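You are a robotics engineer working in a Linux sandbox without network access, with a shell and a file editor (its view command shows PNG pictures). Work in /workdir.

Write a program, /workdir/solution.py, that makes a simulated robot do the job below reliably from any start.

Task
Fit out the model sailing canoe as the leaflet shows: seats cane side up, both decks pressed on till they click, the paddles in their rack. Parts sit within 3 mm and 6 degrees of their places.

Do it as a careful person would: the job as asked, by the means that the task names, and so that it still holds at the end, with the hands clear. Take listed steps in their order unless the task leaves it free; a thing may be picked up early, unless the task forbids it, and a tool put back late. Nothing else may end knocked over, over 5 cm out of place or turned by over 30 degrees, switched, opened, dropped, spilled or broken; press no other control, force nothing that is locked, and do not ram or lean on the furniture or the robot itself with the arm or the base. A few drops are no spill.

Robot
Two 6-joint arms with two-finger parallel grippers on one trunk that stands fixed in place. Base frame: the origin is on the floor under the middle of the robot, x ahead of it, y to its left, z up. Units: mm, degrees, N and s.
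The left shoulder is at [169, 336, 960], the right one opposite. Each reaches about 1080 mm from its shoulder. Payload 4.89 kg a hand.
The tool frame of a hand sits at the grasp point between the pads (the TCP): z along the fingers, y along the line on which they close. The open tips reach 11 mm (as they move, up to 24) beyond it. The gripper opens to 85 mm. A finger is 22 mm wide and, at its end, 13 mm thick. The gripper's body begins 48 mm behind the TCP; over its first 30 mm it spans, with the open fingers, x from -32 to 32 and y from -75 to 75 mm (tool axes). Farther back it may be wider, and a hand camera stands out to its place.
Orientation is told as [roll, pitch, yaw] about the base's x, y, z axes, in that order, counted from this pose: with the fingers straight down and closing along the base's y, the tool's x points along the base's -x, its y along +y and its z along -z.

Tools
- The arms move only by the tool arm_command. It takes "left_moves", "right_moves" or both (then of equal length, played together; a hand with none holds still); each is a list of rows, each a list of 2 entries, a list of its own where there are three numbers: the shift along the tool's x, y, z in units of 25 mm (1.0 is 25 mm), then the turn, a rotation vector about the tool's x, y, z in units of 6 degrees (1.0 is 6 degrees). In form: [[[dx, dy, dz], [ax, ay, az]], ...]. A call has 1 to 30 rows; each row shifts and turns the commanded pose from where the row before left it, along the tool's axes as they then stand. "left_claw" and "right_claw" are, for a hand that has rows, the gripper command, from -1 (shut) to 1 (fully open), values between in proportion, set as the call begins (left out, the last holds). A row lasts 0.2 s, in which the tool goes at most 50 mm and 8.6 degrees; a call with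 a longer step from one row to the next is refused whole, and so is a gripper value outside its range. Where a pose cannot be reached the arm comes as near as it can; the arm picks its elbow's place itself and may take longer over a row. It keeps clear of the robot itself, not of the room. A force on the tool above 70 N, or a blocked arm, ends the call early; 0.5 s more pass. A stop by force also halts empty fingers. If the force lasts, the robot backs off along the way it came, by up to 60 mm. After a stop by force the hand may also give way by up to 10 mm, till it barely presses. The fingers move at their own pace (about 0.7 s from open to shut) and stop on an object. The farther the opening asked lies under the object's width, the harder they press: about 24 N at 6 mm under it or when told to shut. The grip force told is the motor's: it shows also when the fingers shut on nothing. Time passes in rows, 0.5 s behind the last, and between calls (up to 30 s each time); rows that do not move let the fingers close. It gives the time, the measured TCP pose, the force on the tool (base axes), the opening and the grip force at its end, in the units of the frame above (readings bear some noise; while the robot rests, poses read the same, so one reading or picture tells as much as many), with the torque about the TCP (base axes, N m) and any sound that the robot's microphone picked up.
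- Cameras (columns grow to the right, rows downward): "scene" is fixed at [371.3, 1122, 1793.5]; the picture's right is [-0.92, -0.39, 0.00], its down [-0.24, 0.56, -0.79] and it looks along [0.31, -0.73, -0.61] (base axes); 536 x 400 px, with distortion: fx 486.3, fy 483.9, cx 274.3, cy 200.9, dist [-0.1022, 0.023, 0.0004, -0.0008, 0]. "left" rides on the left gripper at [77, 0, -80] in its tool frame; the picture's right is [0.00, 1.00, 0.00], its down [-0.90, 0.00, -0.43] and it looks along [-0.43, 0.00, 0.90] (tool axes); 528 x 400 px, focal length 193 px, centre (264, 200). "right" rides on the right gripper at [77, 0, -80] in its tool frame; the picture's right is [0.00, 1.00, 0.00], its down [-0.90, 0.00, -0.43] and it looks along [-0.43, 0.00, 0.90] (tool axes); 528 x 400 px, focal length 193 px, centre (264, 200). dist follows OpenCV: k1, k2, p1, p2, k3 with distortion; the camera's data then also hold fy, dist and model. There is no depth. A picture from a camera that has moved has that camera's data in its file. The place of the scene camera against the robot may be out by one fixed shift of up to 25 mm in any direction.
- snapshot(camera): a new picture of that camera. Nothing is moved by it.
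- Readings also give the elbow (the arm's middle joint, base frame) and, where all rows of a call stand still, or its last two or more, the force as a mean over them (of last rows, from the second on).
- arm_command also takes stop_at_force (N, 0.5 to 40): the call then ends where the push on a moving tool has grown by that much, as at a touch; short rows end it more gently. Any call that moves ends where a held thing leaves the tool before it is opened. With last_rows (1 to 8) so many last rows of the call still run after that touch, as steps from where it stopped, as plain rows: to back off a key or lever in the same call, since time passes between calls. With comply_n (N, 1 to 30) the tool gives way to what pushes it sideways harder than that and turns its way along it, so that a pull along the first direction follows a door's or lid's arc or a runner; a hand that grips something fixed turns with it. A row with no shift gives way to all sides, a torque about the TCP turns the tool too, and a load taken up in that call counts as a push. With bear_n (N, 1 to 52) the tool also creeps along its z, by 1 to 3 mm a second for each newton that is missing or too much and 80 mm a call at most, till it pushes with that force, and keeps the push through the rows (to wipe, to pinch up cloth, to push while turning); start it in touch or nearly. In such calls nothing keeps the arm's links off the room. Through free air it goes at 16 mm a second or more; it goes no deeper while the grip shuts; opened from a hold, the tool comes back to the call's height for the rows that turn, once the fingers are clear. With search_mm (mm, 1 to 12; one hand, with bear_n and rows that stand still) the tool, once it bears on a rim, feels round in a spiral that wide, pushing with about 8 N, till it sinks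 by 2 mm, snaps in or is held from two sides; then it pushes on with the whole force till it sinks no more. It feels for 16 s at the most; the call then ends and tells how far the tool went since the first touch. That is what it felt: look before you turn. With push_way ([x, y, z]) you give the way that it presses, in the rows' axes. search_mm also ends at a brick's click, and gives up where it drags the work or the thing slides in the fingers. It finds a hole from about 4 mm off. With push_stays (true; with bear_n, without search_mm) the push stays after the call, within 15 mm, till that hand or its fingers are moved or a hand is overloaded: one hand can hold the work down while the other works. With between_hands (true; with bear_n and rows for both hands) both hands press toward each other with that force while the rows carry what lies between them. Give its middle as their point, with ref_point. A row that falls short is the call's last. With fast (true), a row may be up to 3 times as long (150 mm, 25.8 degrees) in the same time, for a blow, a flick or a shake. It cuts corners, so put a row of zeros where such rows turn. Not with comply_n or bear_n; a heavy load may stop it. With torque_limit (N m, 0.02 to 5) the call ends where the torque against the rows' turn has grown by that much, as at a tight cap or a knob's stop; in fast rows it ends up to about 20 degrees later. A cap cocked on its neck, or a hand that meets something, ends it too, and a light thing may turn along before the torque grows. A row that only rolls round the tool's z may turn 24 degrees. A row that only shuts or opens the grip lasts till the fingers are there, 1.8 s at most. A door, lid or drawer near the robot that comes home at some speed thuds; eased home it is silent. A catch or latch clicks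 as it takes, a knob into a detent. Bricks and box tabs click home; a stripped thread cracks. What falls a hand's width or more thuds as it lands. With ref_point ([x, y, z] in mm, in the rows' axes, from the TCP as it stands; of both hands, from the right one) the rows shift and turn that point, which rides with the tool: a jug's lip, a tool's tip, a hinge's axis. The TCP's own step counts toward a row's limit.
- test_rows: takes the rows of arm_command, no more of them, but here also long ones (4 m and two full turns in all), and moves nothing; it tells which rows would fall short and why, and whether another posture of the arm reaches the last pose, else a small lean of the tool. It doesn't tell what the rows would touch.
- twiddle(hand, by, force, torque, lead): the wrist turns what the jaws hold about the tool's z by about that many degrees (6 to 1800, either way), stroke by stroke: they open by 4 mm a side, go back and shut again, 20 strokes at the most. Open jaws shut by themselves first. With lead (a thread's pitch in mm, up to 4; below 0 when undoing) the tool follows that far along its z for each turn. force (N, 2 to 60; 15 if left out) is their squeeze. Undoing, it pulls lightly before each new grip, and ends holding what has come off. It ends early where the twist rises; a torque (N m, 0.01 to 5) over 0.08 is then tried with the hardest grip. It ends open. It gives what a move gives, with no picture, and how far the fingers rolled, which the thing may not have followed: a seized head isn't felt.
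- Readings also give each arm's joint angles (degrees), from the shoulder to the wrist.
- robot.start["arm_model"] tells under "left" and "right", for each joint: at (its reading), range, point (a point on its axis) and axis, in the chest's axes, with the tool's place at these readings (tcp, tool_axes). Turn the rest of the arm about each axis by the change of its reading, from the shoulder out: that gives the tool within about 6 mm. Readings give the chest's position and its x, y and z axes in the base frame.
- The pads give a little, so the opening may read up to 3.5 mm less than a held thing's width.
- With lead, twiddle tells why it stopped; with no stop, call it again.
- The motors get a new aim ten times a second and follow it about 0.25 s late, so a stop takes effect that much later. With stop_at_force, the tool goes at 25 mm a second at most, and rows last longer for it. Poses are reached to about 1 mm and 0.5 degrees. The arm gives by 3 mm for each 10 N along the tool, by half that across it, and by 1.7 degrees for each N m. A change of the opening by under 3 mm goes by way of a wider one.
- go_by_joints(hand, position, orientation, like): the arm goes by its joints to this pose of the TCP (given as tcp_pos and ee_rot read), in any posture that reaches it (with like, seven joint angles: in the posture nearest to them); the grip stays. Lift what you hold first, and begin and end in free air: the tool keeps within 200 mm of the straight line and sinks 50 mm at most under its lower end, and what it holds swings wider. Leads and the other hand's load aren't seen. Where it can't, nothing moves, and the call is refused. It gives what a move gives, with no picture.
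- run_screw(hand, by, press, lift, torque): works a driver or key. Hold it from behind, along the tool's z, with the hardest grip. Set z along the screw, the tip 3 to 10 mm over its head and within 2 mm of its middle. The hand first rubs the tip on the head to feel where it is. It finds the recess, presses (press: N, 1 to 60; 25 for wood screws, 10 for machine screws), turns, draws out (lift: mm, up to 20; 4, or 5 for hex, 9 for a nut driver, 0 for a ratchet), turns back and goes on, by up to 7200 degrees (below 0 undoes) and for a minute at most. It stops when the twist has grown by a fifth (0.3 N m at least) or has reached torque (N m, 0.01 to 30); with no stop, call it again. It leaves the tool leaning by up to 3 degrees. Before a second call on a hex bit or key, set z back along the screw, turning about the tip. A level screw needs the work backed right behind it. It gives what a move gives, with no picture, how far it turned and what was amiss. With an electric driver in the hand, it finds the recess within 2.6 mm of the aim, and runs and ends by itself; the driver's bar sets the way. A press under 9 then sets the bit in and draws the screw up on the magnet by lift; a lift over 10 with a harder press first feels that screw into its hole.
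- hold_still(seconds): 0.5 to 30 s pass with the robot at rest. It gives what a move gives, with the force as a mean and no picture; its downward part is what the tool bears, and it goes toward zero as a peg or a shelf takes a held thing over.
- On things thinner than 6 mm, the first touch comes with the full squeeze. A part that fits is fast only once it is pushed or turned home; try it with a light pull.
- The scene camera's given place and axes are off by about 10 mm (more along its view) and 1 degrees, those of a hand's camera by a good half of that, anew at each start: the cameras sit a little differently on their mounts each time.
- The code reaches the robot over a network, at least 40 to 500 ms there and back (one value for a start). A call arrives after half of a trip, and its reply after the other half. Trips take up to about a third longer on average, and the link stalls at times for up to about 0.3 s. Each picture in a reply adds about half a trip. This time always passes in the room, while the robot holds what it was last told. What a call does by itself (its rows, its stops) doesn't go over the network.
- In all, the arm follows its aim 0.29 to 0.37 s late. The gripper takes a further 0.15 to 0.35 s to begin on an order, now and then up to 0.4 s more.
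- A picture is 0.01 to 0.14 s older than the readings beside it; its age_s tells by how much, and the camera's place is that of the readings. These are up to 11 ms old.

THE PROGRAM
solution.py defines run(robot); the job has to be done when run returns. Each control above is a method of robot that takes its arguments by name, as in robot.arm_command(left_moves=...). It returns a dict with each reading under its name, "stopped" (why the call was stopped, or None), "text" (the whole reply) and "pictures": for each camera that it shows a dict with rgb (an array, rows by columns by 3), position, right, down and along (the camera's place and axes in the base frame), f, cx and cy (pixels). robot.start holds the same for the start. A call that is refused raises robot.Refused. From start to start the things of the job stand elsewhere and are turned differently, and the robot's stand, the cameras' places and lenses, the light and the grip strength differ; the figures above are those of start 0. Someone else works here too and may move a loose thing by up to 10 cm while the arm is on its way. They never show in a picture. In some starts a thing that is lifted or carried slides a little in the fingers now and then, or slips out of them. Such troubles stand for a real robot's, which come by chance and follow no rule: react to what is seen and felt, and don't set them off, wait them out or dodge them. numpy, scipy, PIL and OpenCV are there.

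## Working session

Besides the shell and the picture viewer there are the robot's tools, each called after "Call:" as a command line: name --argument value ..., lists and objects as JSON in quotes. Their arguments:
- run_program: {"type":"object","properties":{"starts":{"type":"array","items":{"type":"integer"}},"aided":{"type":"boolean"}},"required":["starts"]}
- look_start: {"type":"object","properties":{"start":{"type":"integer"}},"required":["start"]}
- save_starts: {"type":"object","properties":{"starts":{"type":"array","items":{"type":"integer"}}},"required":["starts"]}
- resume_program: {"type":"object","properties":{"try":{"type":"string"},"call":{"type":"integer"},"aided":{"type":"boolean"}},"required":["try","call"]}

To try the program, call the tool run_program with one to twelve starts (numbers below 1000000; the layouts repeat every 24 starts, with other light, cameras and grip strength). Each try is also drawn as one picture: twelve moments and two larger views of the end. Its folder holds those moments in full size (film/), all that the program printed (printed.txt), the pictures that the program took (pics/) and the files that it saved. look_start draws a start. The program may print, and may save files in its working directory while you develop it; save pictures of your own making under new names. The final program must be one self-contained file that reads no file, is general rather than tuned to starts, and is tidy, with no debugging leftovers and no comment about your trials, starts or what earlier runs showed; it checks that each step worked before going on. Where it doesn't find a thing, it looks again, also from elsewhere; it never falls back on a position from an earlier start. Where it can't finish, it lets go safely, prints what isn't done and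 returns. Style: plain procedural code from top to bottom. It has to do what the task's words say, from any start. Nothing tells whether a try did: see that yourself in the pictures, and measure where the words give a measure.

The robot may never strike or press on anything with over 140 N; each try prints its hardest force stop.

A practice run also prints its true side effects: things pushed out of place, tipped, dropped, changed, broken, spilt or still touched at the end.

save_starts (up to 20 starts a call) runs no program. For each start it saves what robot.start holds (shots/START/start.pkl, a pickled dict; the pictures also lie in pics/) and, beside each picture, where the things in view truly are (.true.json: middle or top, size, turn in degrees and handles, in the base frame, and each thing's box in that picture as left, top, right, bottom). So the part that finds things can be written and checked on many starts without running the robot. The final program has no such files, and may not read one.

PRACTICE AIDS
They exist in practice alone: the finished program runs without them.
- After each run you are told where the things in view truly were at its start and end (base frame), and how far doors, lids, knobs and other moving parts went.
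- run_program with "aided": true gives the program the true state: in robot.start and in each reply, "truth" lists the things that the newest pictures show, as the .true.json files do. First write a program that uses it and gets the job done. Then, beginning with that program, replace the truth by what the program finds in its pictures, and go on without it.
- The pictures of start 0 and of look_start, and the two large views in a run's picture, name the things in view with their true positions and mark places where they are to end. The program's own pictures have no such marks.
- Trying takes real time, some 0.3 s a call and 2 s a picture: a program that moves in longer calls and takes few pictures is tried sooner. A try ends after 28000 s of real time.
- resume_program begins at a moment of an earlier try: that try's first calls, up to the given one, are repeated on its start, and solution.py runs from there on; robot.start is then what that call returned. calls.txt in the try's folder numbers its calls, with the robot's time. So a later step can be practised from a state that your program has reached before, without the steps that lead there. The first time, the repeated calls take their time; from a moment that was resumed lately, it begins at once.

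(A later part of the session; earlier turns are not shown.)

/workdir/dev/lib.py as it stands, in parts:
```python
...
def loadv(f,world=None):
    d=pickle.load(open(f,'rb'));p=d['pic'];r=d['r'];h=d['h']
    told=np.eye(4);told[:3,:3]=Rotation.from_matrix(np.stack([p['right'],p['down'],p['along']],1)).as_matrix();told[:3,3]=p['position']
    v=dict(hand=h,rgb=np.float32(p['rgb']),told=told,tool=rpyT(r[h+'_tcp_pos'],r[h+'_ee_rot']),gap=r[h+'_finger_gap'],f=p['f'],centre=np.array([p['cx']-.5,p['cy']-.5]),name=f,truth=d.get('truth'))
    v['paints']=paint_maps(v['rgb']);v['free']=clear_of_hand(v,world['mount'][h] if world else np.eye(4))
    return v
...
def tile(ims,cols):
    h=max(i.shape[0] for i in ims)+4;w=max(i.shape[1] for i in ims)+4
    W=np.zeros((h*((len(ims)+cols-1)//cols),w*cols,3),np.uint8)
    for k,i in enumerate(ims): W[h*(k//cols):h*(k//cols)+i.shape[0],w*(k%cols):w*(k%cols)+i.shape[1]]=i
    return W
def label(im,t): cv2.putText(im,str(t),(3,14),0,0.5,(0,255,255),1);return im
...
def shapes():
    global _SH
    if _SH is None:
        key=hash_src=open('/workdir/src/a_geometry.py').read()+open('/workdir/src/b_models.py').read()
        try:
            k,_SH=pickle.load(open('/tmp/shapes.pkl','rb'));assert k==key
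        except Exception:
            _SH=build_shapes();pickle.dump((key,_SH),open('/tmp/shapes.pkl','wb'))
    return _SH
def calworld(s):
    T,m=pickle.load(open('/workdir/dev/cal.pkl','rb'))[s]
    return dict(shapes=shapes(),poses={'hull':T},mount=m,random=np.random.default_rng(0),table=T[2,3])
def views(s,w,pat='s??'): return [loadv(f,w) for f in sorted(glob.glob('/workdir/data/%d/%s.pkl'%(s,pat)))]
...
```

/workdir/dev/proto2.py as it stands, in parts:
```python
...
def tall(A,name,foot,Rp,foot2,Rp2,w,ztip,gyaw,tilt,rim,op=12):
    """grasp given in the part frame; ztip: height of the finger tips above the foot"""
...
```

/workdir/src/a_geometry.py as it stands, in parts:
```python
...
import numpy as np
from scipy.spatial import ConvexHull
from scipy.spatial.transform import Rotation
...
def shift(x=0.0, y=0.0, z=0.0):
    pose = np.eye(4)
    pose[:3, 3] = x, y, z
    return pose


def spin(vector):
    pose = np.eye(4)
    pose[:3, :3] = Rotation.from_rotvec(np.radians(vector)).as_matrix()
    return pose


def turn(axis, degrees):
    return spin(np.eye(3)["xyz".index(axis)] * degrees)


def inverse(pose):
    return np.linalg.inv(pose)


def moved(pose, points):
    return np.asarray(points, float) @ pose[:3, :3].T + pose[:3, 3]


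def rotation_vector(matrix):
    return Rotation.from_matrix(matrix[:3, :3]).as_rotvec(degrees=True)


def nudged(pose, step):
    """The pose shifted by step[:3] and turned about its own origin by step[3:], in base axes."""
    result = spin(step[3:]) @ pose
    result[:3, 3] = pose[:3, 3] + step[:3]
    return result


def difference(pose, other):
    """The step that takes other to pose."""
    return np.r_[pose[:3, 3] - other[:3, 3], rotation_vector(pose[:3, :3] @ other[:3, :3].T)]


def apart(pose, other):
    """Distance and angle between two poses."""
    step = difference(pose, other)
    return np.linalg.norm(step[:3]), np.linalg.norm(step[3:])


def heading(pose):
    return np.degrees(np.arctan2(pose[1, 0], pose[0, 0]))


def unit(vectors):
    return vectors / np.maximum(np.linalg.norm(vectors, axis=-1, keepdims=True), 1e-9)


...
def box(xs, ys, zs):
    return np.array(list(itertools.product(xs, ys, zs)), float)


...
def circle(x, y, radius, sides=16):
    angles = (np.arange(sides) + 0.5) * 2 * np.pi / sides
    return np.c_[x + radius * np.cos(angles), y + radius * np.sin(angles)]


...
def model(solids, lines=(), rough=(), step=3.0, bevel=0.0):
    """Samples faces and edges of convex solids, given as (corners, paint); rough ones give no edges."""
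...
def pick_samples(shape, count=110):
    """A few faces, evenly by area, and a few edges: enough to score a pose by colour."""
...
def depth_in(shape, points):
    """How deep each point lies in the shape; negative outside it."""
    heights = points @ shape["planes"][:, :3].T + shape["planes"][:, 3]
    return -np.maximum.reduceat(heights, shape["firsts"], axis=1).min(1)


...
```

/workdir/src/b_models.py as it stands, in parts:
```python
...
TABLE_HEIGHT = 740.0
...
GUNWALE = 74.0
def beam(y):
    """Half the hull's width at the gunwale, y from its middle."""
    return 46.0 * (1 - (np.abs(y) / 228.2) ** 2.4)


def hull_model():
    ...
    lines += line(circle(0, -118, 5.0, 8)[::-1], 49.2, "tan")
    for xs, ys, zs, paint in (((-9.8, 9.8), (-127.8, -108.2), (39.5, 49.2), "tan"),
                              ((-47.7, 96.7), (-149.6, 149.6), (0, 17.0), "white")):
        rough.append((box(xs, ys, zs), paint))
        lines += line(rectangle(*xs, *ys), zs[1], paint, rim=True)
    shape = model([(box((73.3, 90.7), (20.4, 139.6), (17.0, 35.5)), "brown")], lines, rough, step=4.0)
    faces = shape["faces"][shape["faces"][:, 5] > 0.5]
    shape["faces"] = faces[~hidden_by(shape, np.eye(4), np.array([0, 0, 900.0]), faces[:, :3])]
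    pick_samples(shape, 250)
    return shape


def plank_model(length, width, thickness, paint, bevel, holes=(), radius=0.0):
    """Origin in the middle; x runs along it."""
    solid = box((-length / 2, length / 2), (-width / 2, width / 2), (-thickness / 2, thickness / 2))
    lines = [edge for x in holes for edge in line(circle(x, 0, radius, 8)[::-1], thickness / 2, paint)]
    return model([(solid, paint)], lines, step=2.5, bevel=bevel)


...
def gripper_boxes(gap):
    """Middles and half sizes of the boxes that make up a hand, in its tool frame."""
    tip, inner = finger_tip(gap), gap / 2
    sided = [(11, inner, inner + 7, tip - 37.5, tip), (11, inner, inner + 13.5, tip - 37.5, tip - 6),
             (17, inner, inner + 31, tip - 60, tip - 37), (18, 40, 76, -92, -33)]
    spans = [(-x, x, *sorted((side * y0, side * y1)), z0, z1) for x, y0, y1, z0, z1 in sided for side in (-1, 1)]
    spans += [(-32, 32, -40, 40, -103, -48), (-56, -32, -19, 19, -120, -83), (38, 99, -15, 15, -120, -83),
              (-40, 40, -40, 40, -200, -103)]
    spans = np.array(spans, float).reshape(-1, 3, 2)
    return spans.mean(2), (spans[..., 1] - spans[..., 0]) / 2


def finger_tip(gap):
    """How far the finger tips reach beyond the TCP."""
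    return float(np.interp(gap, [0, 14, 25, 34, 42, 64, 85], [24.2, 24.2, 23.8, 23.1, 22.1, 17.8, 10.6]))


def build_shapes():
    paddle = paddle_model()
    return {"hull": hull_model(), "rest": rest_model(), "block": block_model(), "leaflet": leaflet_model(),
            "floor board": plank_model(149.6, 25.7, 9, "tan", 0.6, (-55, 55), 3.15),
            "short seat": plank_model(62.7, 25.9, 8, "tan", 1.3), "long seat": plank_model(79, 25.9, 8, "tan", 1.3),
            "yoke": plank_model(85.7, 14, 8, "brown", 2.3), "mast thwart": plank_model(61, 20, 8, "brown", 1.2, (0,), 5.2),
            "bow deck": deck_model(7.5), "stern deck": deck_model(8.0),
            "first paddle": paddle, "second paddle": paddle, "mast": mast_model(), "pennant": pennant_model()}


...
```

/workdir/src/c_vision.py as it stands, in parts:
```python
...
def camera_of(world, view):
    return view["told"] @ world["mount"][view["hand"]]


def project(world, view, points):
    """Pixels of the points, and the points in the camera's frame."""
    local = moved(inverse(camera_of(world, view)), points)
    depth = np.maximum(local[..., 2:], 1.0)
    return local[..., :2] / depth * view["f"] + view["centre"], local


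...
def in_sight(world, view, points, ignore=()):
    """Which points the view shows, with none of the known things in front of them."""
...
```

View /tmp/a.png

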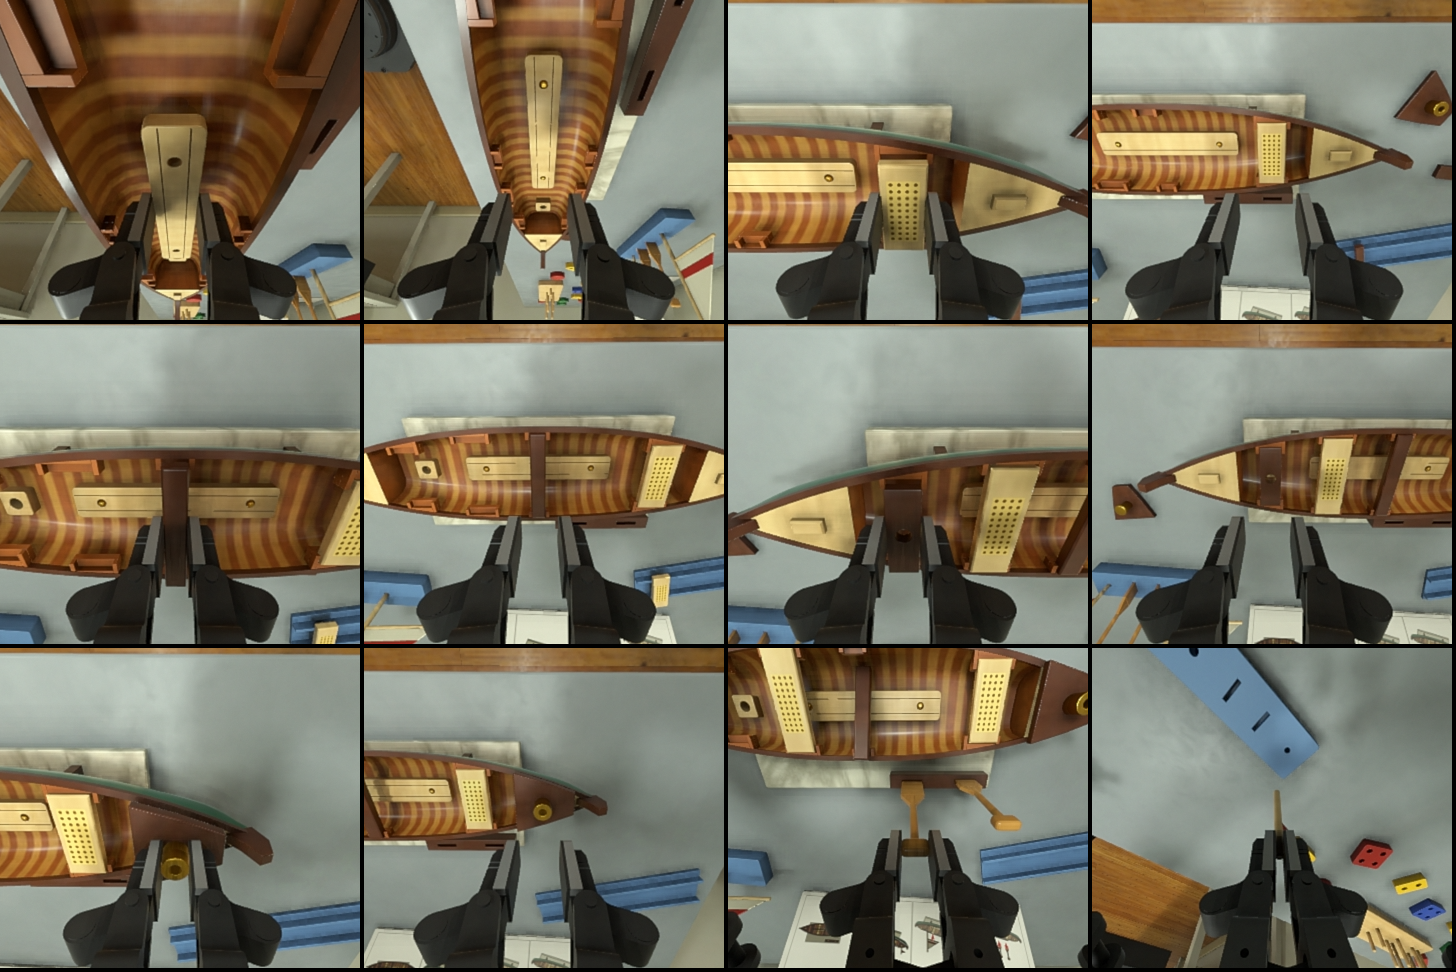

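```bash
cd /workdir && git init -q . 2>/dev/null; cp src/d_survey.py dev/d_survey_old.py; rm src/d_survey.py
cat > src/d_arms.py <<'EOF'


# ---------------------------------------------------------------- arms

SIDES = {"left": 1, "right": -1}
FINGERS_DOWN = np.diag([-1.0, 1.0, -1.0, 1.0])
STILL = [[0, 0, 0], [0, 0, 0]]
LONGEST_STRETCH = 806.0
LINK_RADIUS = 62.0
SAFE_ROOM = 20.0


def tool_of(world, hand):
    pose = shift(*world["reading"][hand + "_tcp_pos"])
    pose[:3, :3] = Rotation.from_euler("xyz", world["reading"][hand + "_ee_rot"], degrees=True).as_matrix()
    return pose @ FINGERS_DOWN


def gap_of(world, hand):
    return world["reading"][hand + "_finger_gap"]


def command(world, hand, rows, gap=None, **options):
    """One call of the arm. Returns why it was stopped, or None."""
    if gap is not None:
        options[hand + "_claw"] = float(np.clip(gap / 42.5 - 1, -1, 1))
    world["reading"] = world["robot"].arm_command(**{hand + "_moves": rows}, **options)
    return world["reading"]["stopped"]


def follow(world, hand, poses, gap=None, **options):
    """Takes the tool through the poses, a row for each. Returns whether it got to the last."""
    for first in range(0, len(poses), 29):
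        chain = [tool_of(world, hand), *poses[first:first + 29]]
        steps = [inverse(before) @ after for before, after in zip(chain, chain[1:])]
        rows = [[(step[:3, 3] / 25).tolist(), (rotation_vector(step) / 6).tolist()] for step in steps]
        stopped = command(world, hand, rows + [STILL], gap, **options)
        distance, angle = apart(tool_of(world, hand), chain[-1])
        if stopped or distance > 12 or angle > 2:
            return False
    return True


def glide(world, hand, pose, pace=5.0, gap=None, **options):
    """Moves the tool straight to a pose nearby, by pace mm a row."""
    start = tool_of(world, hand)
    step = difference(pose, start)
    count = int(max(np.linalg.norm(step[:3]), 2 * np.linalg.norm(step[3:])) / pace) + 1
    return follow(world, hand, [nudged(start, step * (row + 1) / count) for row in range(count)], gap, **options)


def settle(world, hand, pose, tolerance=0.35):
    """Corrects the tool till its readings meet the pose."""
    for _ in range(4):
        distance, angle = apart(tool_of(world, hand), pose)
        if distance < tolerance and angle < 0.7 * tolerance or not glide(world, hand, pose):
            break
    return apart(tool_of(world, hand), pose)[0] < 2.0


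def bear_down(world, hand, force, rows, **options):
    """Lets the tool sink till it bears with that force. Returns whether a click was heard."""
    command(world, hand, [STILL] * rows, bear_n=force, push_way=(-tool_of(world, hand)[2, :3]).tolist(), **options)
    return any(sound in line for line in world["reading"]["text"].splitlines() if "heard" in line for sound in ("snap", "click"))


def posture(world, hand, poses):
    """For tool poses: the arm's stretch, its swivel at the shoulder, the wrist's roll, and points along its links."""
    base = world["chest"] + (60, 420 * SIDES[hand], 0)
    along = poses[:, :3, 2]
    wrist = poses[:, :3, 3] - 242 * along - base
    swivel = np.arctan2(wrist[:, 1], wrist[:, 0]) + SIDES[hand] * np.arcsin(134 / np.maximum(np.hypot(wrist[:, 0], wrist[:, 1]), 140))
    across = np.c_[-np.sin(swivel), np.cos(swivel), 0 * swivel]
    ahead = unit(np.cross(along, across))
    knuckle = wrist - 100 * ahead
    forearm = knuckle + 134 * SIDES[hand] * across
    stretch = np.linalg.norm(forearm, axis=1, keepdims=True)
    elbow = 0.52 * forearm + np.cross(unit(forearm), across) * np.sqrt(np.maximum(425 ** 2 - (0.52 * stretch) ** 2, 0))
    roll = np.arctan2(-(poses[:, :3, 1] * ahead).sum(1), (poses[:, :3, 1] * np.cross(ahead, along)).sum(1))
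    links = [a + (b - a) * share for a, b, count in ((wrist + 45 * along, knuckle, 1), (wrist, knuckle, 2), (knuckle, forearm, 3), (forearm, elbow, 8))
             for share in np.arange(count) / count]
    return stretch[:, 0], np.degrees(swivel), np.degrees(roll), base + np.stack(links, 1)


def strain(world, hand, poses):
    """How near the poses are to the limits of the arm: 0 where they are easy, infinite out of reach."""
    stretch, _, roll, _ = posture(world, hand, poses)
    lean = np.degrees(np.arccos(np.clip(-poses[:, 2, 2], -1, 1)))
    cost = (np.maximum(stretch - 760, 0) / 40) ** 2 + (np.maximum(np.abs(roll) - 110, 0) / 60) ** 2 + (lean / 60) ** 2
    return np.where((stretch < LONGEST_STRETCH) & (stretch > 230) & (np.abs(roll) < 170) & (lean < 68), cost, np.inf)


def obstacles(world, ignore=()):
    """Points on the known things, highest first, and a tree to search those that stand tall."""
    points = np.vstack([np.zeros((1, 3)), *(moved(pose, world["shapes"][name]["cloud"])
                                            for name, pose in world["poses"].items() if name not in ignore)])
    points = np.float32(points[np.argsort(-points[:, 2])])
    return points, cKDTree(points[points[:, 2] > world["table"] + 30][::2])


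def hand_boxes(gap):
    """The boxes of a hand, with a margin round all but the fingers."""
    middles, halves = gripper_boxes(gap)
    return np.float32(middles), np.float32(halves + 4.0 * (middles[:, 2:] < -15))


def lowest(poses, gap, load=None):
    """The height of the lowest corner of the hand or its load, at each tool pose."""
    middles, halves = hand_boxes(gap)
    heights = (poses[:, 2, :3] @ middles.T - np.abs(poses[:, 2, :3]) @ halves.T).min(1)
    if load:
        heights = np.minimum(heights, (poses[:, 2, :3] @ moved(load[1], load[0]["corners"]).T).min(1))
    return poses[:, 2, 3] + heights


def room_at(world, hand, pose, gap, scene, load=None, most=40.0):
    """How far the arm, its hand and its load, a shape and its pose in the tool, keep from the obstacles."""
    points, tree = scene
    links = posture(world, hand, pose[None])[3][0]
    room = min(most, tree.query(links)[0].min() - LINK_RADIUS, links[:, 2].min() - world["table"] - LINK_RADIUS)
    points = points[:np.searchsorted(-points[:, 2], most - lowest(pose[None], gap, load)[0])]
    local = (points - np.float32(pose[:3, 3])) @ np.float32(pose[:3, :3])
    local = local[np.einsum("ij,ij->i", local, local) < 280 ** 2]
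    if load:
        near = moved(inverse(load[1]), local)
        near = near[((near > load[0]["corners"].min(0) - room) & (near < load[0]["corners"].max(0) + room)).all(1)]
        room = min(room, -depth_in(load[0], near).max(initial=-most))
    for middle, half in zip(*hand_boxes(gap)):
        near = local[np.abs(local[:, 2] - middle[2]) < half[2] + room]
        beyond = np.maximum(np.abs(near - middle) - half, 0)
        room = min(room, np.sqrt(np.einsum("ij,ij->i", beyond, beyond).min(initial=most ** 2)))
    return room


def poses_of(states):
    """Tool poses for rows of x, y, z, lean about x and y, and yaw."""
    states = np.array(states, float).reshape(-1, 6)
    poses = np.tile(np.eye(4), (len(states), 1, 1))
    poses[:, :3, 3] = states[:, :3]
    poses[:, :3, :3] = (Rotation.from_rotvec(states[:, 3:] * (1, 1, 0), degrees=True)
                        * Rotation.from_rotvec(states[:, 3:] * (0, 0, 1), degrees=True)).as_matrix()
    return poses @ FINGERS_DOWN


def state_of(world, hand, pose):
    """The row for a tool pose; its yaw counts as the wrist turns, so that paths between rows pass no stop."""
    lean = unit(np.array([pose[1, 2], -pose[0, 2], 0])) * np.degrees(np.arccos(np.clip(-pose[2, 2], -1, 1)))
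    yaw = heading(spin(-lean) @ pose @ FINGERS_DOWN)
    _, swivel, roll, _ = posture(world, hand, pose[None])
    return np.r_[pose[:3, 3], lean[:2], yaw + 360 * np.round((swivel[0] + roll[0] - yaw) / 360)]


def detours(world, start, end):
    """Corner points of paths from start to end, the plain ones first."""
    yield [start, end]
    random = world["random"]
    for attempt in range(400):
        wildness = attempt / 100
        top = max(start[2], end[2]) + random.uniform(-10, 40 + 12 * min(attempt, 15))
        corners = [start, end]
        for place, (one, other) in enumerate(((start, end), (end, start)), 1):
            corner = one + (other - one) * random.uniform(0, min(0.2 + wildness, 0.6)) * (attempt > 8)
            corner[:2] += wildness * np.array([-abs(random.normal(0, 120)), random.normal(0, 60)])
            corner[2] = one[2] + (top - one[2]) * (1 if attempt % 3 == 0 else random.uniform(0.4, 1))
            corner[4] -= min(wildness, 1) * random.uniform(0, 25)
            corners.insert(place, corner)
        yield corners


def route(world, hand, target, gap):
    """Poses, a row apart, that lead to the target within reach and clear of everything; None if none is found."""
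    start, end = state_of(world, hand, tool_of(world, hand)), state_of(world, hand, target)
    scene, load = obstacles(world), load_of(world, hand)

    def room(pose):
        over_loose_things = lowest(pose[None], gap, load)[0] - world["table"] - 25
        return min(room_at(world, hand, pose, gap, scene, load), max(over_loose_things, 2.0))

    at_start, at_end = room(poses_of(start)[0]), room(target)
    for corners in detours(world, start, end):
        counts = [int(max(np.linalg.norm((b - a)[:3]) / 5, np.linalg.norm((b - a)[3:]) / 1.7)) + 1 for a, b in zip(corners, corners[1:])]
        poses = poses_of(np.vstack([np.linspace(a, b, count + 1)[1:] for a, b, count in zip(corners, corners[1:], counts)]))
        if not np.isfinite(strain(world, hand, poses[2:])).all():
            continue
        steps = np.arange(len(poses))
        needed = np.minimum(SAFE_ROOM, np.minimum(at_start + 0.8 * steps, at_end + 0.8 * steps[::-1]) - 1.5)
        rooms = np.zeros(len(poses))
        for index in world["random"].permutation(len(poses)):
            rooms[index] = room(poses[index])
            if rooms[index] < max(needed[index], 0.5):
                break
        else:
            return paced(poses, rooms, np.cumsum(counts) - 1)
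    return None


def paced(poses, rooms, corners):
    """Thins out a path so that the arm goes the faster the more room it has, and rests at the corners."""
    rows, index = [], -1
    for corner in corners:
        while index < corner:
            stride = int(np.clip(rooms[max(index, 0):index + 7].min() / 5, 1, 7))
            while stride > 1 and index + stride <= corner and apart(poses[index + stride], poses[max(index, 0)])[1] > (6.5 if index >= 0 else 5):
                stride -= 1
            index = min(index + min(stride, max(2, (corner - index) // 2)), corner)
            rows.append(poses[index])
        rows.append(poses[corner])
    return rows[:-1]


def load_of(world, hand):
    held = world["held"]
    return (world["shapes"][held["name"]], held["pose"]) if held and held["hand"] == hand else None


def parking(hand):
    return shift(400, 600 * SIDES[hand], 1080) @ FINGERS_DOWN


def travel(world, hand, target, gap=None):
    """Takes a hand to the target through free air, with the other one out of the way. Returns whether it arrived."""
    other = "right" if hand == "left" else "left"
    for mover, goal, opening in ((other, parking(other), None), (hand, target, gap)):
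        if mover == hand or apart(tool_of(world, mover), goal)[0] > 60:
            path = route(world, mover, goal, opening or gap_of(world, mover))
            if path is None or not follow(world, mover, path, opening):
                return False
    return True
EOF
sed -i 's/from scipy.spatial import ConvexHull/from scipy.spatial import ConvexHull, cKDTree/' src/a_geometry.py
cat >> src/b_models.py <<'EOF'

# Each part in the leaflet's order: its place in the hull, and how far it sinks in there.
PLACES = {"floor board": (shift(0, 0, 44) @ turn("z", 90), 10.5),
          "short seat": (shift(0, 112, 73), 5.0),
          "yoke": (shift(0, 0, 73), 5.0),
          "long seat": (shift(0, -58, 73), 5.0),
          "mast thwart": (shift(0, -118, 73), 5.0),
          "bow deck": (shift(0, -177, GUNWALE) @ turn("z", -90), 4.5),
          "stern deck": (shift(0, 177, GUNWALE) @ turn("z", 90), 4.5),
          "second paddle": (shift(82, 112, 20.5) @ turn("z", 90), 15.0),
          "first paddle": (shift(82, 48, 20.5) @ turn("z", 90), 15.0),
          "mast": (shift(0, -118, 40) @ turn("z", 90), 37.0),
          "pennant": (shift(0, 177, 84) @ turn("z", 90), 14.0)}
PLANKS = ["floor board", "long seat", "short seat", "yoke", "mast thwart"]
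DECKS = ["bow deck", "stern deck"]
PADDLES = ["first paddle", "second paddle"]
EOF
cat > src/f_planning.py <<'EOF'


# ---------------------------------------------------------------- choosing grips

HOVER = 32.0
PITCHES = (0, -12, 12, -24, 24, -36, 36, -48, 48)


def handles(world, name):
    """Where a part can be taken: frames that close along y with the hand toward z, each with the part's width,
    the places along x and heights that the finger tips may have, and what it costs to use it."""
    size = np.ptp(world["shapes"][name]["corners"], axis=0)
    if name in PLANKS:
        places, heights = np.linspace(-1, 1, 9) * min(size[0] / 2 - 9, 52), (-1.5, 1.3, 2.6, 4.0)
        found = [(shift(z=-size[2] / 2) @ turn("z", angle), size[1], places, heights, 0) for angle in (0, 180)]
        return found + [(shift(z=-size[2] / 2) @ turn("z", angle), size[0], (-5, 0, 5), heights, 2)
                        for angle in (90, 270) if size[0] < 80]
    if name in DECKS:
        return [(shift(z=10) @ turn("z", angle), 15.7, (0,), (0,), 0.3 * (angle % 90 > 0)) for angle in range(0, 360, 15)]
    if name in PADDLES:
        return [(shift(z=117) @ turn("z", angle), 18 if angle % 180 else 8, (0,), (0, 4), 0) for angle in range(0, 360, 90)]
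    height, width = (171, 8) if name == "mast" else (62.5, 6)
    return [(shift(z=height) @ turn("z", angle), width, (0,), (0,), 0.5 * abs(np.cos(np.radians(angle)))) for angle in range(0, 360, 15)]


def grips_of(world, name, rolls=(0,)):
    """All grips on a part: the tool's poses in the part's frame, and rows of width, opening and cost."""
    poses, rows = [], []
    for frame, width, places, heights, cost in handles(world, name):
        for pitch, roll, play in itertools.product(PITCHES, rolls, (12, 6)):
            opening, tip = min(width + play, 85), finger_tip(width)
            tool = turn("x", roll) @ turn("y", pitch) @ FINGERS_DOWN
            anchor = moved(tool, (11 * np.clip(-pitch / 45, -1, 1), 0, tip))
            bottom = moved(tool, box((-11, 11), (-opening / 2 - 7, opening / 2 + 7), (tip, tip)))[:, 2].min()
            for place, height in itertools.product(places, heights):
                poses.append(frame @ shift(place - anchor[0], -anchor[1], height - bottom) @ tool)
                rows.append((width, opening, cost + (pitch / 36) ** 2 + abs(roll) / 4 + abs(place) / 25
                             + max(height, 0) ** 2 / 8 + (play < 12) - 0.2 * (height < 0)))
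    return np.array(poses), np.array(rows)


def crowding(world, hand, pose, width, opening, scenes):
    """What it costs that the fingers come near other things at a grip and on the way down to it."""
    others, everything = scenes
    room = room_at(world, hand, pose, opening, others, most=8.0)
    if room < 0.9 or room_at(world, hand, pose, opening, everything, most=2.0) < 0.9:
        return np.inf
    room = min(room, room_at(world, hand, pose, width, others, most=8.0),
               *(room_at(world, hand, rising(pose, rise), opening, others, most=8.0) for rise in (HOVER / 2, HOVER)))
    return np.inf if room < 0.9 else 4 / room - 0.5


def rising(poses, rise):
    """Tool poses moved upward, but so that the pads stay in their planes."""
    closing = poses[..., :3, 1]
    way = (0, 0, 1) - closing * closing[..., 2:]
    result = poses.copy()
    result[..., :3, 3] += rise * way / way[..., 2:]
    return result


def choose_grip(world, name, start, goals, depth, rolls=(0,), rest_on_table=False):
    """The best way to take a part from start to one of the goals, where it sinks in by depth; None if there is none."""
    grips, rows = grips_of(world, name, rolls)
    others, cloud = obstacles(world, [name]), world["shapes"][name]["cloud"]
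    picks, options = start @ grips, []
    over_table = np.zeros(len(grips))
    for width, opening in np.unique(rows[:, :2], axis=0):
        same = (rows[:, :2] == (width, opening)).all(1)
        over_table[same] = np.minimum(lowest(picks[same], width), lowest(picks[same], opening)) - world["table"]
    for hand in SIDES:
        taking = rows[:, 2] + strain(world, hand, picks) / 2 + strain(world, hand, rising(picks, HOVER)) / 2
        usable = np.flatnonzero(np.isfinite(taking) & (over_table > 0.7))
        for number, goal in enumerate(goals if len(usable) else []):
            places = goal @ grips[usable]
            costs = taking[usable] + strain(world, hand, places) / 2 + strain(world, hand, shift(z=depth + 25) @ places) / 2
            options += [(cost, hand, index, number) for cost, index in zip(costs, usable) if np.isfinite(cost)]
    best, least, at_start = None, np.inf, {}
    for cost, hand, index, number in sorted(options):
        if cost >= least:
            break
        width, opening, _ = rows[index]
        if (hand, index) not in at_start:
            at_start[hand, index] = crowding(world, hand, picks[index], width, opening, (others, obstacles_of(moved(start, cloud))))
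        cost += at_start[hand, index]
        if cost < least:
            place = goals[number] @ grips[index]
            cost += crowding(world, hand, place, width, min(width + 8, opening), (others, others))
        if cost < least:
            least = cost
            best = {"hand": hand, "grip": grips[index], "width": width, "opening": opening, "goal": goals[number], "cost": cost}
    return best
EOF
python3 - <<'EOF'
s=open('/workdir/src/d_arms.py').read()
old=s[s.index('def obstacles('):s.index('def hand_boxes')]
new='''def obstacles_of(points):
    """The points, highest first, and a tree to search those that stand tall."""
    points = np.float32(points[np.argsort(-points[:, 2])])
    return points, cKDTree(points[points[:, 2] > TABLE_HEIGHT + 30][::2])


def obstacles(world, ignore=()):
    clouds = [moved(pose, world["shapes"][name]["cloud"]) for name, pose in world["poses"].items() if name not in ignore]
    return obstacles_of(np.vstack([np.zeros((0, 3)), *clouds]))


'''
open('/workdir/src/d_arms.py','w').write(s.replace(old,new))
EOF
cat > dev/p1.py <<'EOF'
from lib import *
from multiprocessing import Pool
shapes();PP=pickle.load(open('poses.pkl','rb'))
def goals_of(w,n):
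    g=w['poses']['hull']@PLACES[n][0]
    return [g,g@turn('z',180)] if n in PLANKS+PADDLES else [g]
def one(s):
    w=calworld(s);w['poses']=dict(PP[s]);w['chest']=np.array([0,0,960.]);w['held']=None;o=[];t=time.time()
    for n in PLACES:
        p=choose_grip(w,n,w['poses'][n],goals_of(w,n),PLACES[n][1])
        if p is None: o.append('**%s'%n)
        else:
            T=w['poses'][n]@p['grip'];lean=np.degrees(np.arccos(-T[2,2]));o.append('%s%.1f/%.0f'%(p['hand'][0],p['cost'],lean))
        w['poses'][n]=goals_of(w,n)[0]
    return '%d %.0fs '%(s,time.time()-t)+' '.join(o)
with Pool(2) as p:
    for r in p.imap(one,range(24)): print(r)
EOF
cd dev; export OMP_NUM_THREADS=1 OPENBLAS_NUM_THREADS=1; python3 p1.py
```

```text
0 27s **floor board **short seat l-0.0/3 l0.1/12 l0.5/1 r0.1/0 l0.1/0 r1.7/24 r1.3/10 r0.2/13 r1.4/21
1 30s r4.1/1 l2.1/24 l0.1/11 l0.1/12 l0.7/10 r0.1/1 l0.1/1 r0.3/2 r0.3/2 r0.2/13 r0.3/2
2 16s r3.7/1 l1.4/12 l0.1/11 r0.1/12 r0.4/12 r2.1/23 l0.1/1 r0.0/2 r0.0/2 r0.0/3 r0.3/2
3 16s **floor board r0.1/11 l-0.1/4 l0.0/1 l1.0/1 r0.1/0 l0.1/0 r0.2/10 r0.0/2 r0.1/4 r0.3/2
4 33s **floor board l0.2/1 l0.0/11 l0.0/12 l0.5/1 r0.1/0 l0.1/1 r0.5/10 r0.6/10 r0.3/13 r0.8/10
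5 28s l6.1/0 l1.3/20 l-0.0/4 l-0.0/1 l3.7/36 r0.1/0 l0.1/0 r0.3/10 r0.2/10 r0.0/4 r0.5/12
6 12s **floor board l1.2/11 l0.0/3 l-0.1/1 l0.7/11 r0.1/0 l0.1/1 r0.2/10 r0.0/2 r0.2/4 r0.3/2
7 20s r4.3/0 l0.2/1 l-0.1/3 l0.0/12 l0.7/28 r1.3/24 l0.1/0 r0.2/10 r0.0/2 r0.1/4 r0.3/3
8 17s r6.4/0 l0.2/6 l-0.0/3 l0.1/11 l0.7/11 r0.1/1 l0.1/0 r0.2/10 r0.0/2 r0.0/3 r0.3/2
9 24s l3.3/0 l2.4/13 l-0.0/2 l-0.1/1 l1.0/1 r0.1/0 l0.1/0 r0.8/22 r0.2/10 r0.2/13 r0.9/10
10 35s r5.6/0 l0.8/2 l-0.1/2 l0.0/1 l1.6/23 r2.4/24 l0.1/0 r0.8/22 r0.2/10 r0.2/13 r0.9/10
11 29s l5.2/0 l1.1/27 l-0.1/4 l-0.1/1 l1.5/25 r0.1/1 l0.2/1 r0.3/10 r0.2/10 r0.2/13 r0.7/10
12 16s r3.4/0 l2.2/11 l0.7/23 l1.5/24 l3.2/22 r0.1/1 l0.1/1 r0.1/2 r0.0/2 r0.0/4 r0.5/12
13 13s l5.5/0 l2.5/21 l0.1/11 l0.1/11 l0.8/11 r0.1/0 l0.1/0 r0.3/10 r0.2/10 r0.0/4 r0.5/12
14 14s l4.2/0 l1.2/0 l0.1/12 l0.0/12 **mast thwart r0.1/0 l0.1/0 r0.2/10 r0.0/2 r0.0/4 r0.3/2
15 16s r4.0/0 l1.5/16 l0.1/11 l0.1/11 l1.2/12 r5.0/48 l1.9/36 r0.0/2 r0.0/2 r0.0/4 r0.3/2
16 7s **floor board l0.6/11 l0.0/11 l0.0/12 l0.8/12 r0.1/0 l0.1/0 r0.4/12 r0.7/10 r0.3/13 r0.4/2
17 7s **floor board l0.6/11 l-0.0/3 l-0.1/1 **mast thwart r0.1/0 l0.1/0 r0.8/22 r0.2/10 r0.2/13 r1.0/10
18 30s l3.4/0 l0.4/12 l-0.0/3 l-0.1/1 **mast thwart r0.1/0 r1.0/24 r0.3/14 r0.4/2 r0.1/4 r0.8/10
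19 32s r4.7/0 l1.0/8 l-0.1/2 l-0.1/1 l3.8/23 r0.2/1 l0.5/12 r0.2/10 r0.0/2 r0.0/4 r0.3/2
20 19s r3.5/0 l0.8/0 l-0.0/4 l0.1/12 **mast thwart r0.1/1 l1.1/24 r0.2/10 r0.0/2 r0.0/3 r0.3/2
21 6s **floor board l0.8/1 l-0.0/4 l-0.2/1 r1.2/11 r0.1/1 l0.6/12 r0.3/10 r0.2/10 r0.0/4 r0.5/12
22 21s **floor board l0.2/1 l-0.0/3 l-0.1/1 l0.5/8 r0.1/1 l0.1/1 r0.3/10 r0.2/10 r0.2/13 r0.5/12
23 10s **floor board l4.1/24 l0.1/11 l0.1/12 r2.0/24 r0.1/0 l0.1/1 r0.2/10 r0.2/10 r0.7/12 r0.3/2
```

```bash
cd /workdir/dev && export OMP_NUM_THREADS=1 OPENBLAS_NUM_THREADS=1 && cat > t2.py <<'EOF'
from lib import *
w=calworld(4);H=w['poses']['hull'];ims=[]
for f in ('/workdir/data/4/cl2.pkl','/workdir/data/4/cr2.pkl','/workdir/data/4/cl1.pkl'):
    v=loadv(f,w);xs=np.arange(-60,60,.2);ys=np.arange(-150,150,.2)
    X=np.stack(np.meshgrid(ys,xs),-1);P=np.dstack([X[...,1],X[...,0],np.full(X.shape[:2],74.)])
    px=project(w,v,moved(H,P))[0];im=cv2.remap(np.uint8(v['rgb'])[...,::-1],np.float32(px),None,cv2.INTER_CUBIC)
    for x in range(-50,60,10):
        for y in range(-140,150,10): cv2.circle(im,(int((y+150)*5),int((x+60)*5)),1,(255,255,0),-1)
    ims.append(im)
cv2.imwrite('/tmp/a.png',tile(ims[:2],1))
EOF
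python3 t2.py
```

```text
(no output)
```

View /tmp/a.png

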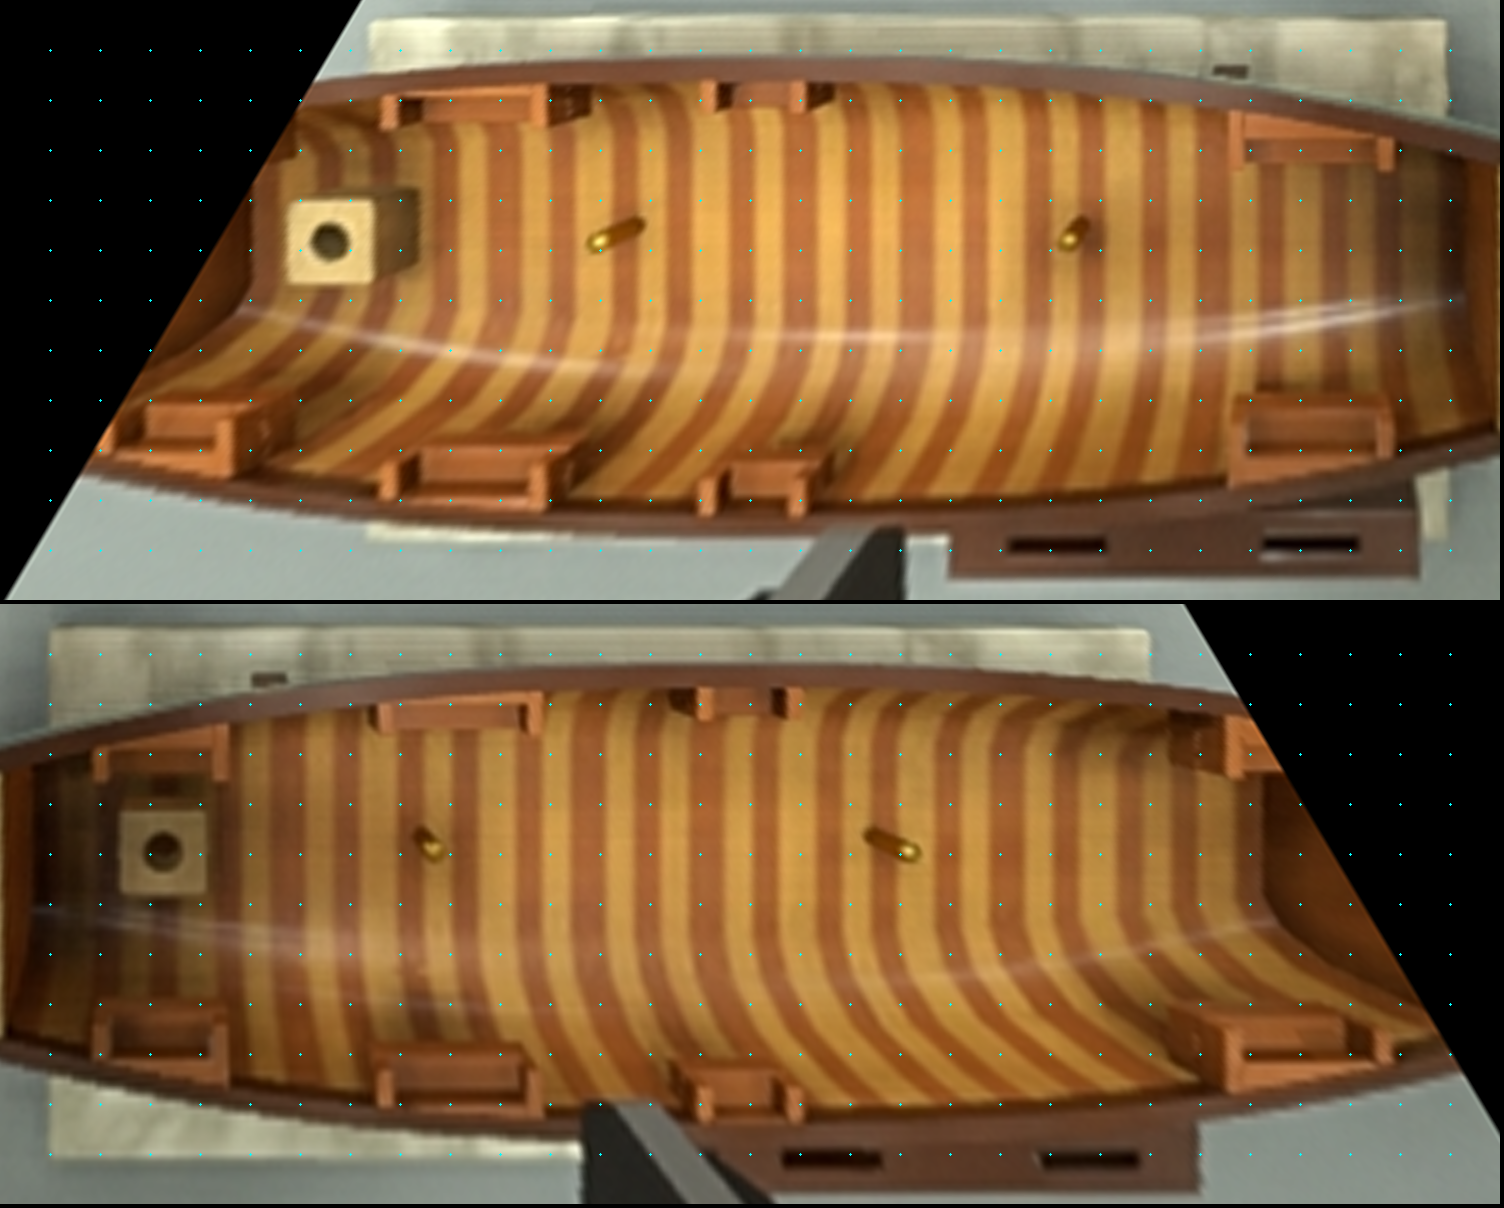

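```bash
cd /workdir && python3 - <<'EOF'
p='/workdir/src/b_models.py'
s=open(p).read()
s=s.replace('''    pick_samples(shape, 250)
    return shape
''','''    pick_samples(shape, 250)
    pockets = [(box((side * x, side * beam(y)), (y - half, y + half), (60, GUNWALE)), "cedar") for side in (-1, 1)
               for x, y, half in ((26, 112, 16.5), (38, 0, 10.5), (34.5, -58, 16.5), (24.5, -118, 13.5))]
    shape["cloud"] = np.vstack([shape["cloud"], model(pockets, step=4.0)["cloud"]])
    return shape
''')
old=s[s.index('    sided = ['):s.index('    spans = [(-x')]
new='''    outer = min(inner + 44, 76)
    sided = [(11, inner, inner + 7, tip - 37.5, tip), (11, inner, inner + 13.5, tip - 37.5, tip - 6),
             (19.5, inner, inner + 14, tip - 60, tip - 38), (13.5, inner, inner + 22, tip - 60, tip - 37),
             (13.5, inner, inner + 32, tip - 60, tip - 44), (15, inner, outer, tip - 80, tip - 54),
             (19.5, 20, max(outer, 68), -95, tip - 72)]
'''
s=s.replace(old,new)
s=s.replace('"yoke": plank_model(85.7, 14, 8, "brown", 2.3)','"yoke": plank_model(85.7, 14, 8, "brown", 1.5)')
open(p,'w').write(s)
p='/workdir/src/d_arms.py'
s=open(p).read()
s=s.replace("halves + 4.0 * (middles[:, 2:] < -15)","halves + 2.0 * (middles[:, 2:] < -20) + 3.0 * (middles[:, 2:] < -70)")
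open(p,'w').write(s)
EOF
cd dev; export OMP_NUM_THREADS=1 OPENBLAS_NUM_THREADS=1; cat > t3.py <<'EOF'
from lib import *
w=calworld(4);ims=[]
for f in ('011_start4/floorboard2','011_start4/sterndeck4','012_start4/pennant1'):
    v=loadv('/workdir/runs/%s.pkl'%f,w);im=np.uint8(v['rgb']*(0.6+0.9*(1-v['free'][...,None]))).clip(0,255)[...,::-1]
    im=np.uint8(np.clip(v['rgb']*2.2,0,255))[...,::-1].copy();c,_=cv2.findContours(np.uint8(v['free']<.5)[4:-4,4:-4].copy(),cv2.RETR_LIST,cv2.CHAIN_APPROX_NONE,offset=(4,4));cv2.drawContours(im,c,-1,(0,0,255),1);ims.append(im[160:,60:470])
cv2.imwrite('/tmp/a.png',cv2.resize(tile(ims,3),None,fx=1.3,fy=1.3))
EOF
python3 t3.py; python3 p1.py | cut -c1-60
```

```text
0 12s l3.9/24 **short seat l-0.0/3 l0.1/12 l0.5/1 r0.1/0 l0.
1 10s r2.2/12 l2.4/24 l0.1/11 l0.1/12 l0.7/10 r0.1/1 l0.1/1 
2 8s r2.2/12 l1.4/12 l0.1/11 r0.1/12 r0.4/12 r2.1/23 l0.1/1 
3 5s l2.6/12 r0.1/11 l-0.1/4 l0.0/1 l1.0/1 r0.1/0 l0.1/0 r0.
4 9s l3.4/24 l0.2/1 l0.0/11 l0.0/12 l0.5/1 r0.1/0 l0.1/1 r0.
5 6s l2.7/24 l1.3/20 l-0.0/4 l-0.0/1 l3.7/36 r0.1/0 l0.1/0 r
6 6s r2.9/24 l1.7/21 l0.0/3 l-0.1/1 l0.7/11 r0.1/0 l0.1/1 r0
7 8s r2.0/12 l0.2/1 l-0.1/3 l0.0/12 l0.7/28 r1.3/24 l0.1/0 r
8 8s r2.8/24 l0.3/6 l-0.0/3 l0.1/11 l0.7/11 r0.1/1 l0.1/0 r0
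9 16s l2.0/12 l2.7/13 l-0.0/2 l-0.1/1 l1.0/1 r0.1/0 l0.1/0 r
10 10s r2.4/12 l0.8/2 l-0.1/2 l0.0/1 l1.6/23 r2.5/24 l0.1/0 
11 12s l2.6/12 l1.1/27 l-0.1/4 l-0.1/1 l1.5/25 r0.1/1 l0.2/1
12 14s r2.0/12 l2.3/11 l0.7/23 l1.5/24 l4.3/22 r0.1/1 l0.1/1
13 7s l2.4/12 l2.5/21 l0.1/11 l0.1/11 l0.8/11 r0.1/0 l0.1/0 
14 22s l2.6/12 l1.2/0 l0.1/12 l0.0/12 **mast thwart r0.1/0 l
15 8s r2.0/12 l1.6/16 l0.1/11 l0.1/11 l1.2/12 r5.0/48 l1.9/3
16 9s l6.8/36 l0.6/11 l0.0/11 l0.0/12 l0.8/12 r0.1/0 l0.1/0 
17 4s **floor board l0.6/11 l-0.0/3 l-0.1/1 **mast thwart r0
18 13s l2.0/12 l0.4/12 l-0.0/3 l-0.1/1 **mast thwart r0.1/0 
19 22s r2.1/12 l1.2/8 l-0.1/2 l-0.1/1 l4.7/23 r0.2/1 l0.5/12
20 7s r2.0/12 l0.8/0 l-0.0/4 l0.1/12 **mast thwart r0.1/1 l1
21 5s r7.3/12 l0.8/1 l-0.0/4 l-0.2/1 r1.2/11 r0.1/1 l0.6/12 
22 6s l2.9/24 l0.2/1 l-0.0/3 l-0.1/1 l0.5/8 r0.1/1 l0.1/1 r0
23 11s **floor board l4.8/36 l0.1/11 l0.1/12 r2.0/24 r0.1/0 
```

View /tmp/a.png

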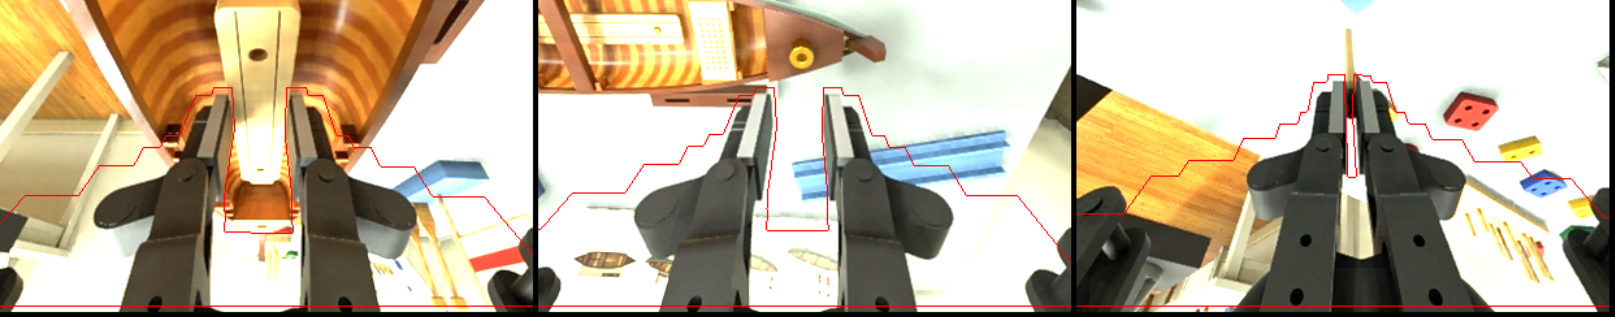

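```bash
cd /workdir/dev; export OMP_NUM_THREADS=1 OPENBLAS_NUM_THREADS=1; cat > t4.py <<'EOF'
from lib import *
PP=pickle.load(open('poses.pkl','rb'));ims=[]
for s in range(0,24,2):
    w=calworld(s);w['poses']=PP[s];V=views(s,w)+views(s,w,'c?2')
    for n in DECKS:
        T=PP[s][n];top=moved(T,[[0,0,24]])
        ok=[v for v in V if in_sight(w,v,top,[n])[0]]
        ok.sort(key=lambda v:np.linalg.norm(camera_of(w,v)[:3,3]-top))
        for v in (ok+ok[:1]*2)[:2]:
            g=np.stack(np.meshgrid(np.arange(-14,14,.25),np.arange(-14,14,.25)),-1);P=np.dstack([g,np.full(g.shape[:2],24.)])
            ims.append(label(cv2.remap(np.uint8(v['rgb'])[...,::-1],np.float32(project(w,v,moved(T,P))[0]),None,cv2.INTER_CUBIC),'%d%s %.0f'%(s,n[0],np.linalg.norm(camera_of(w,v)[:3,3]-top))))
cv2.imwrite('/tmp/a.png',tile(ims,12))
EOF
python3 t4.py
```

```text
(no output)
```

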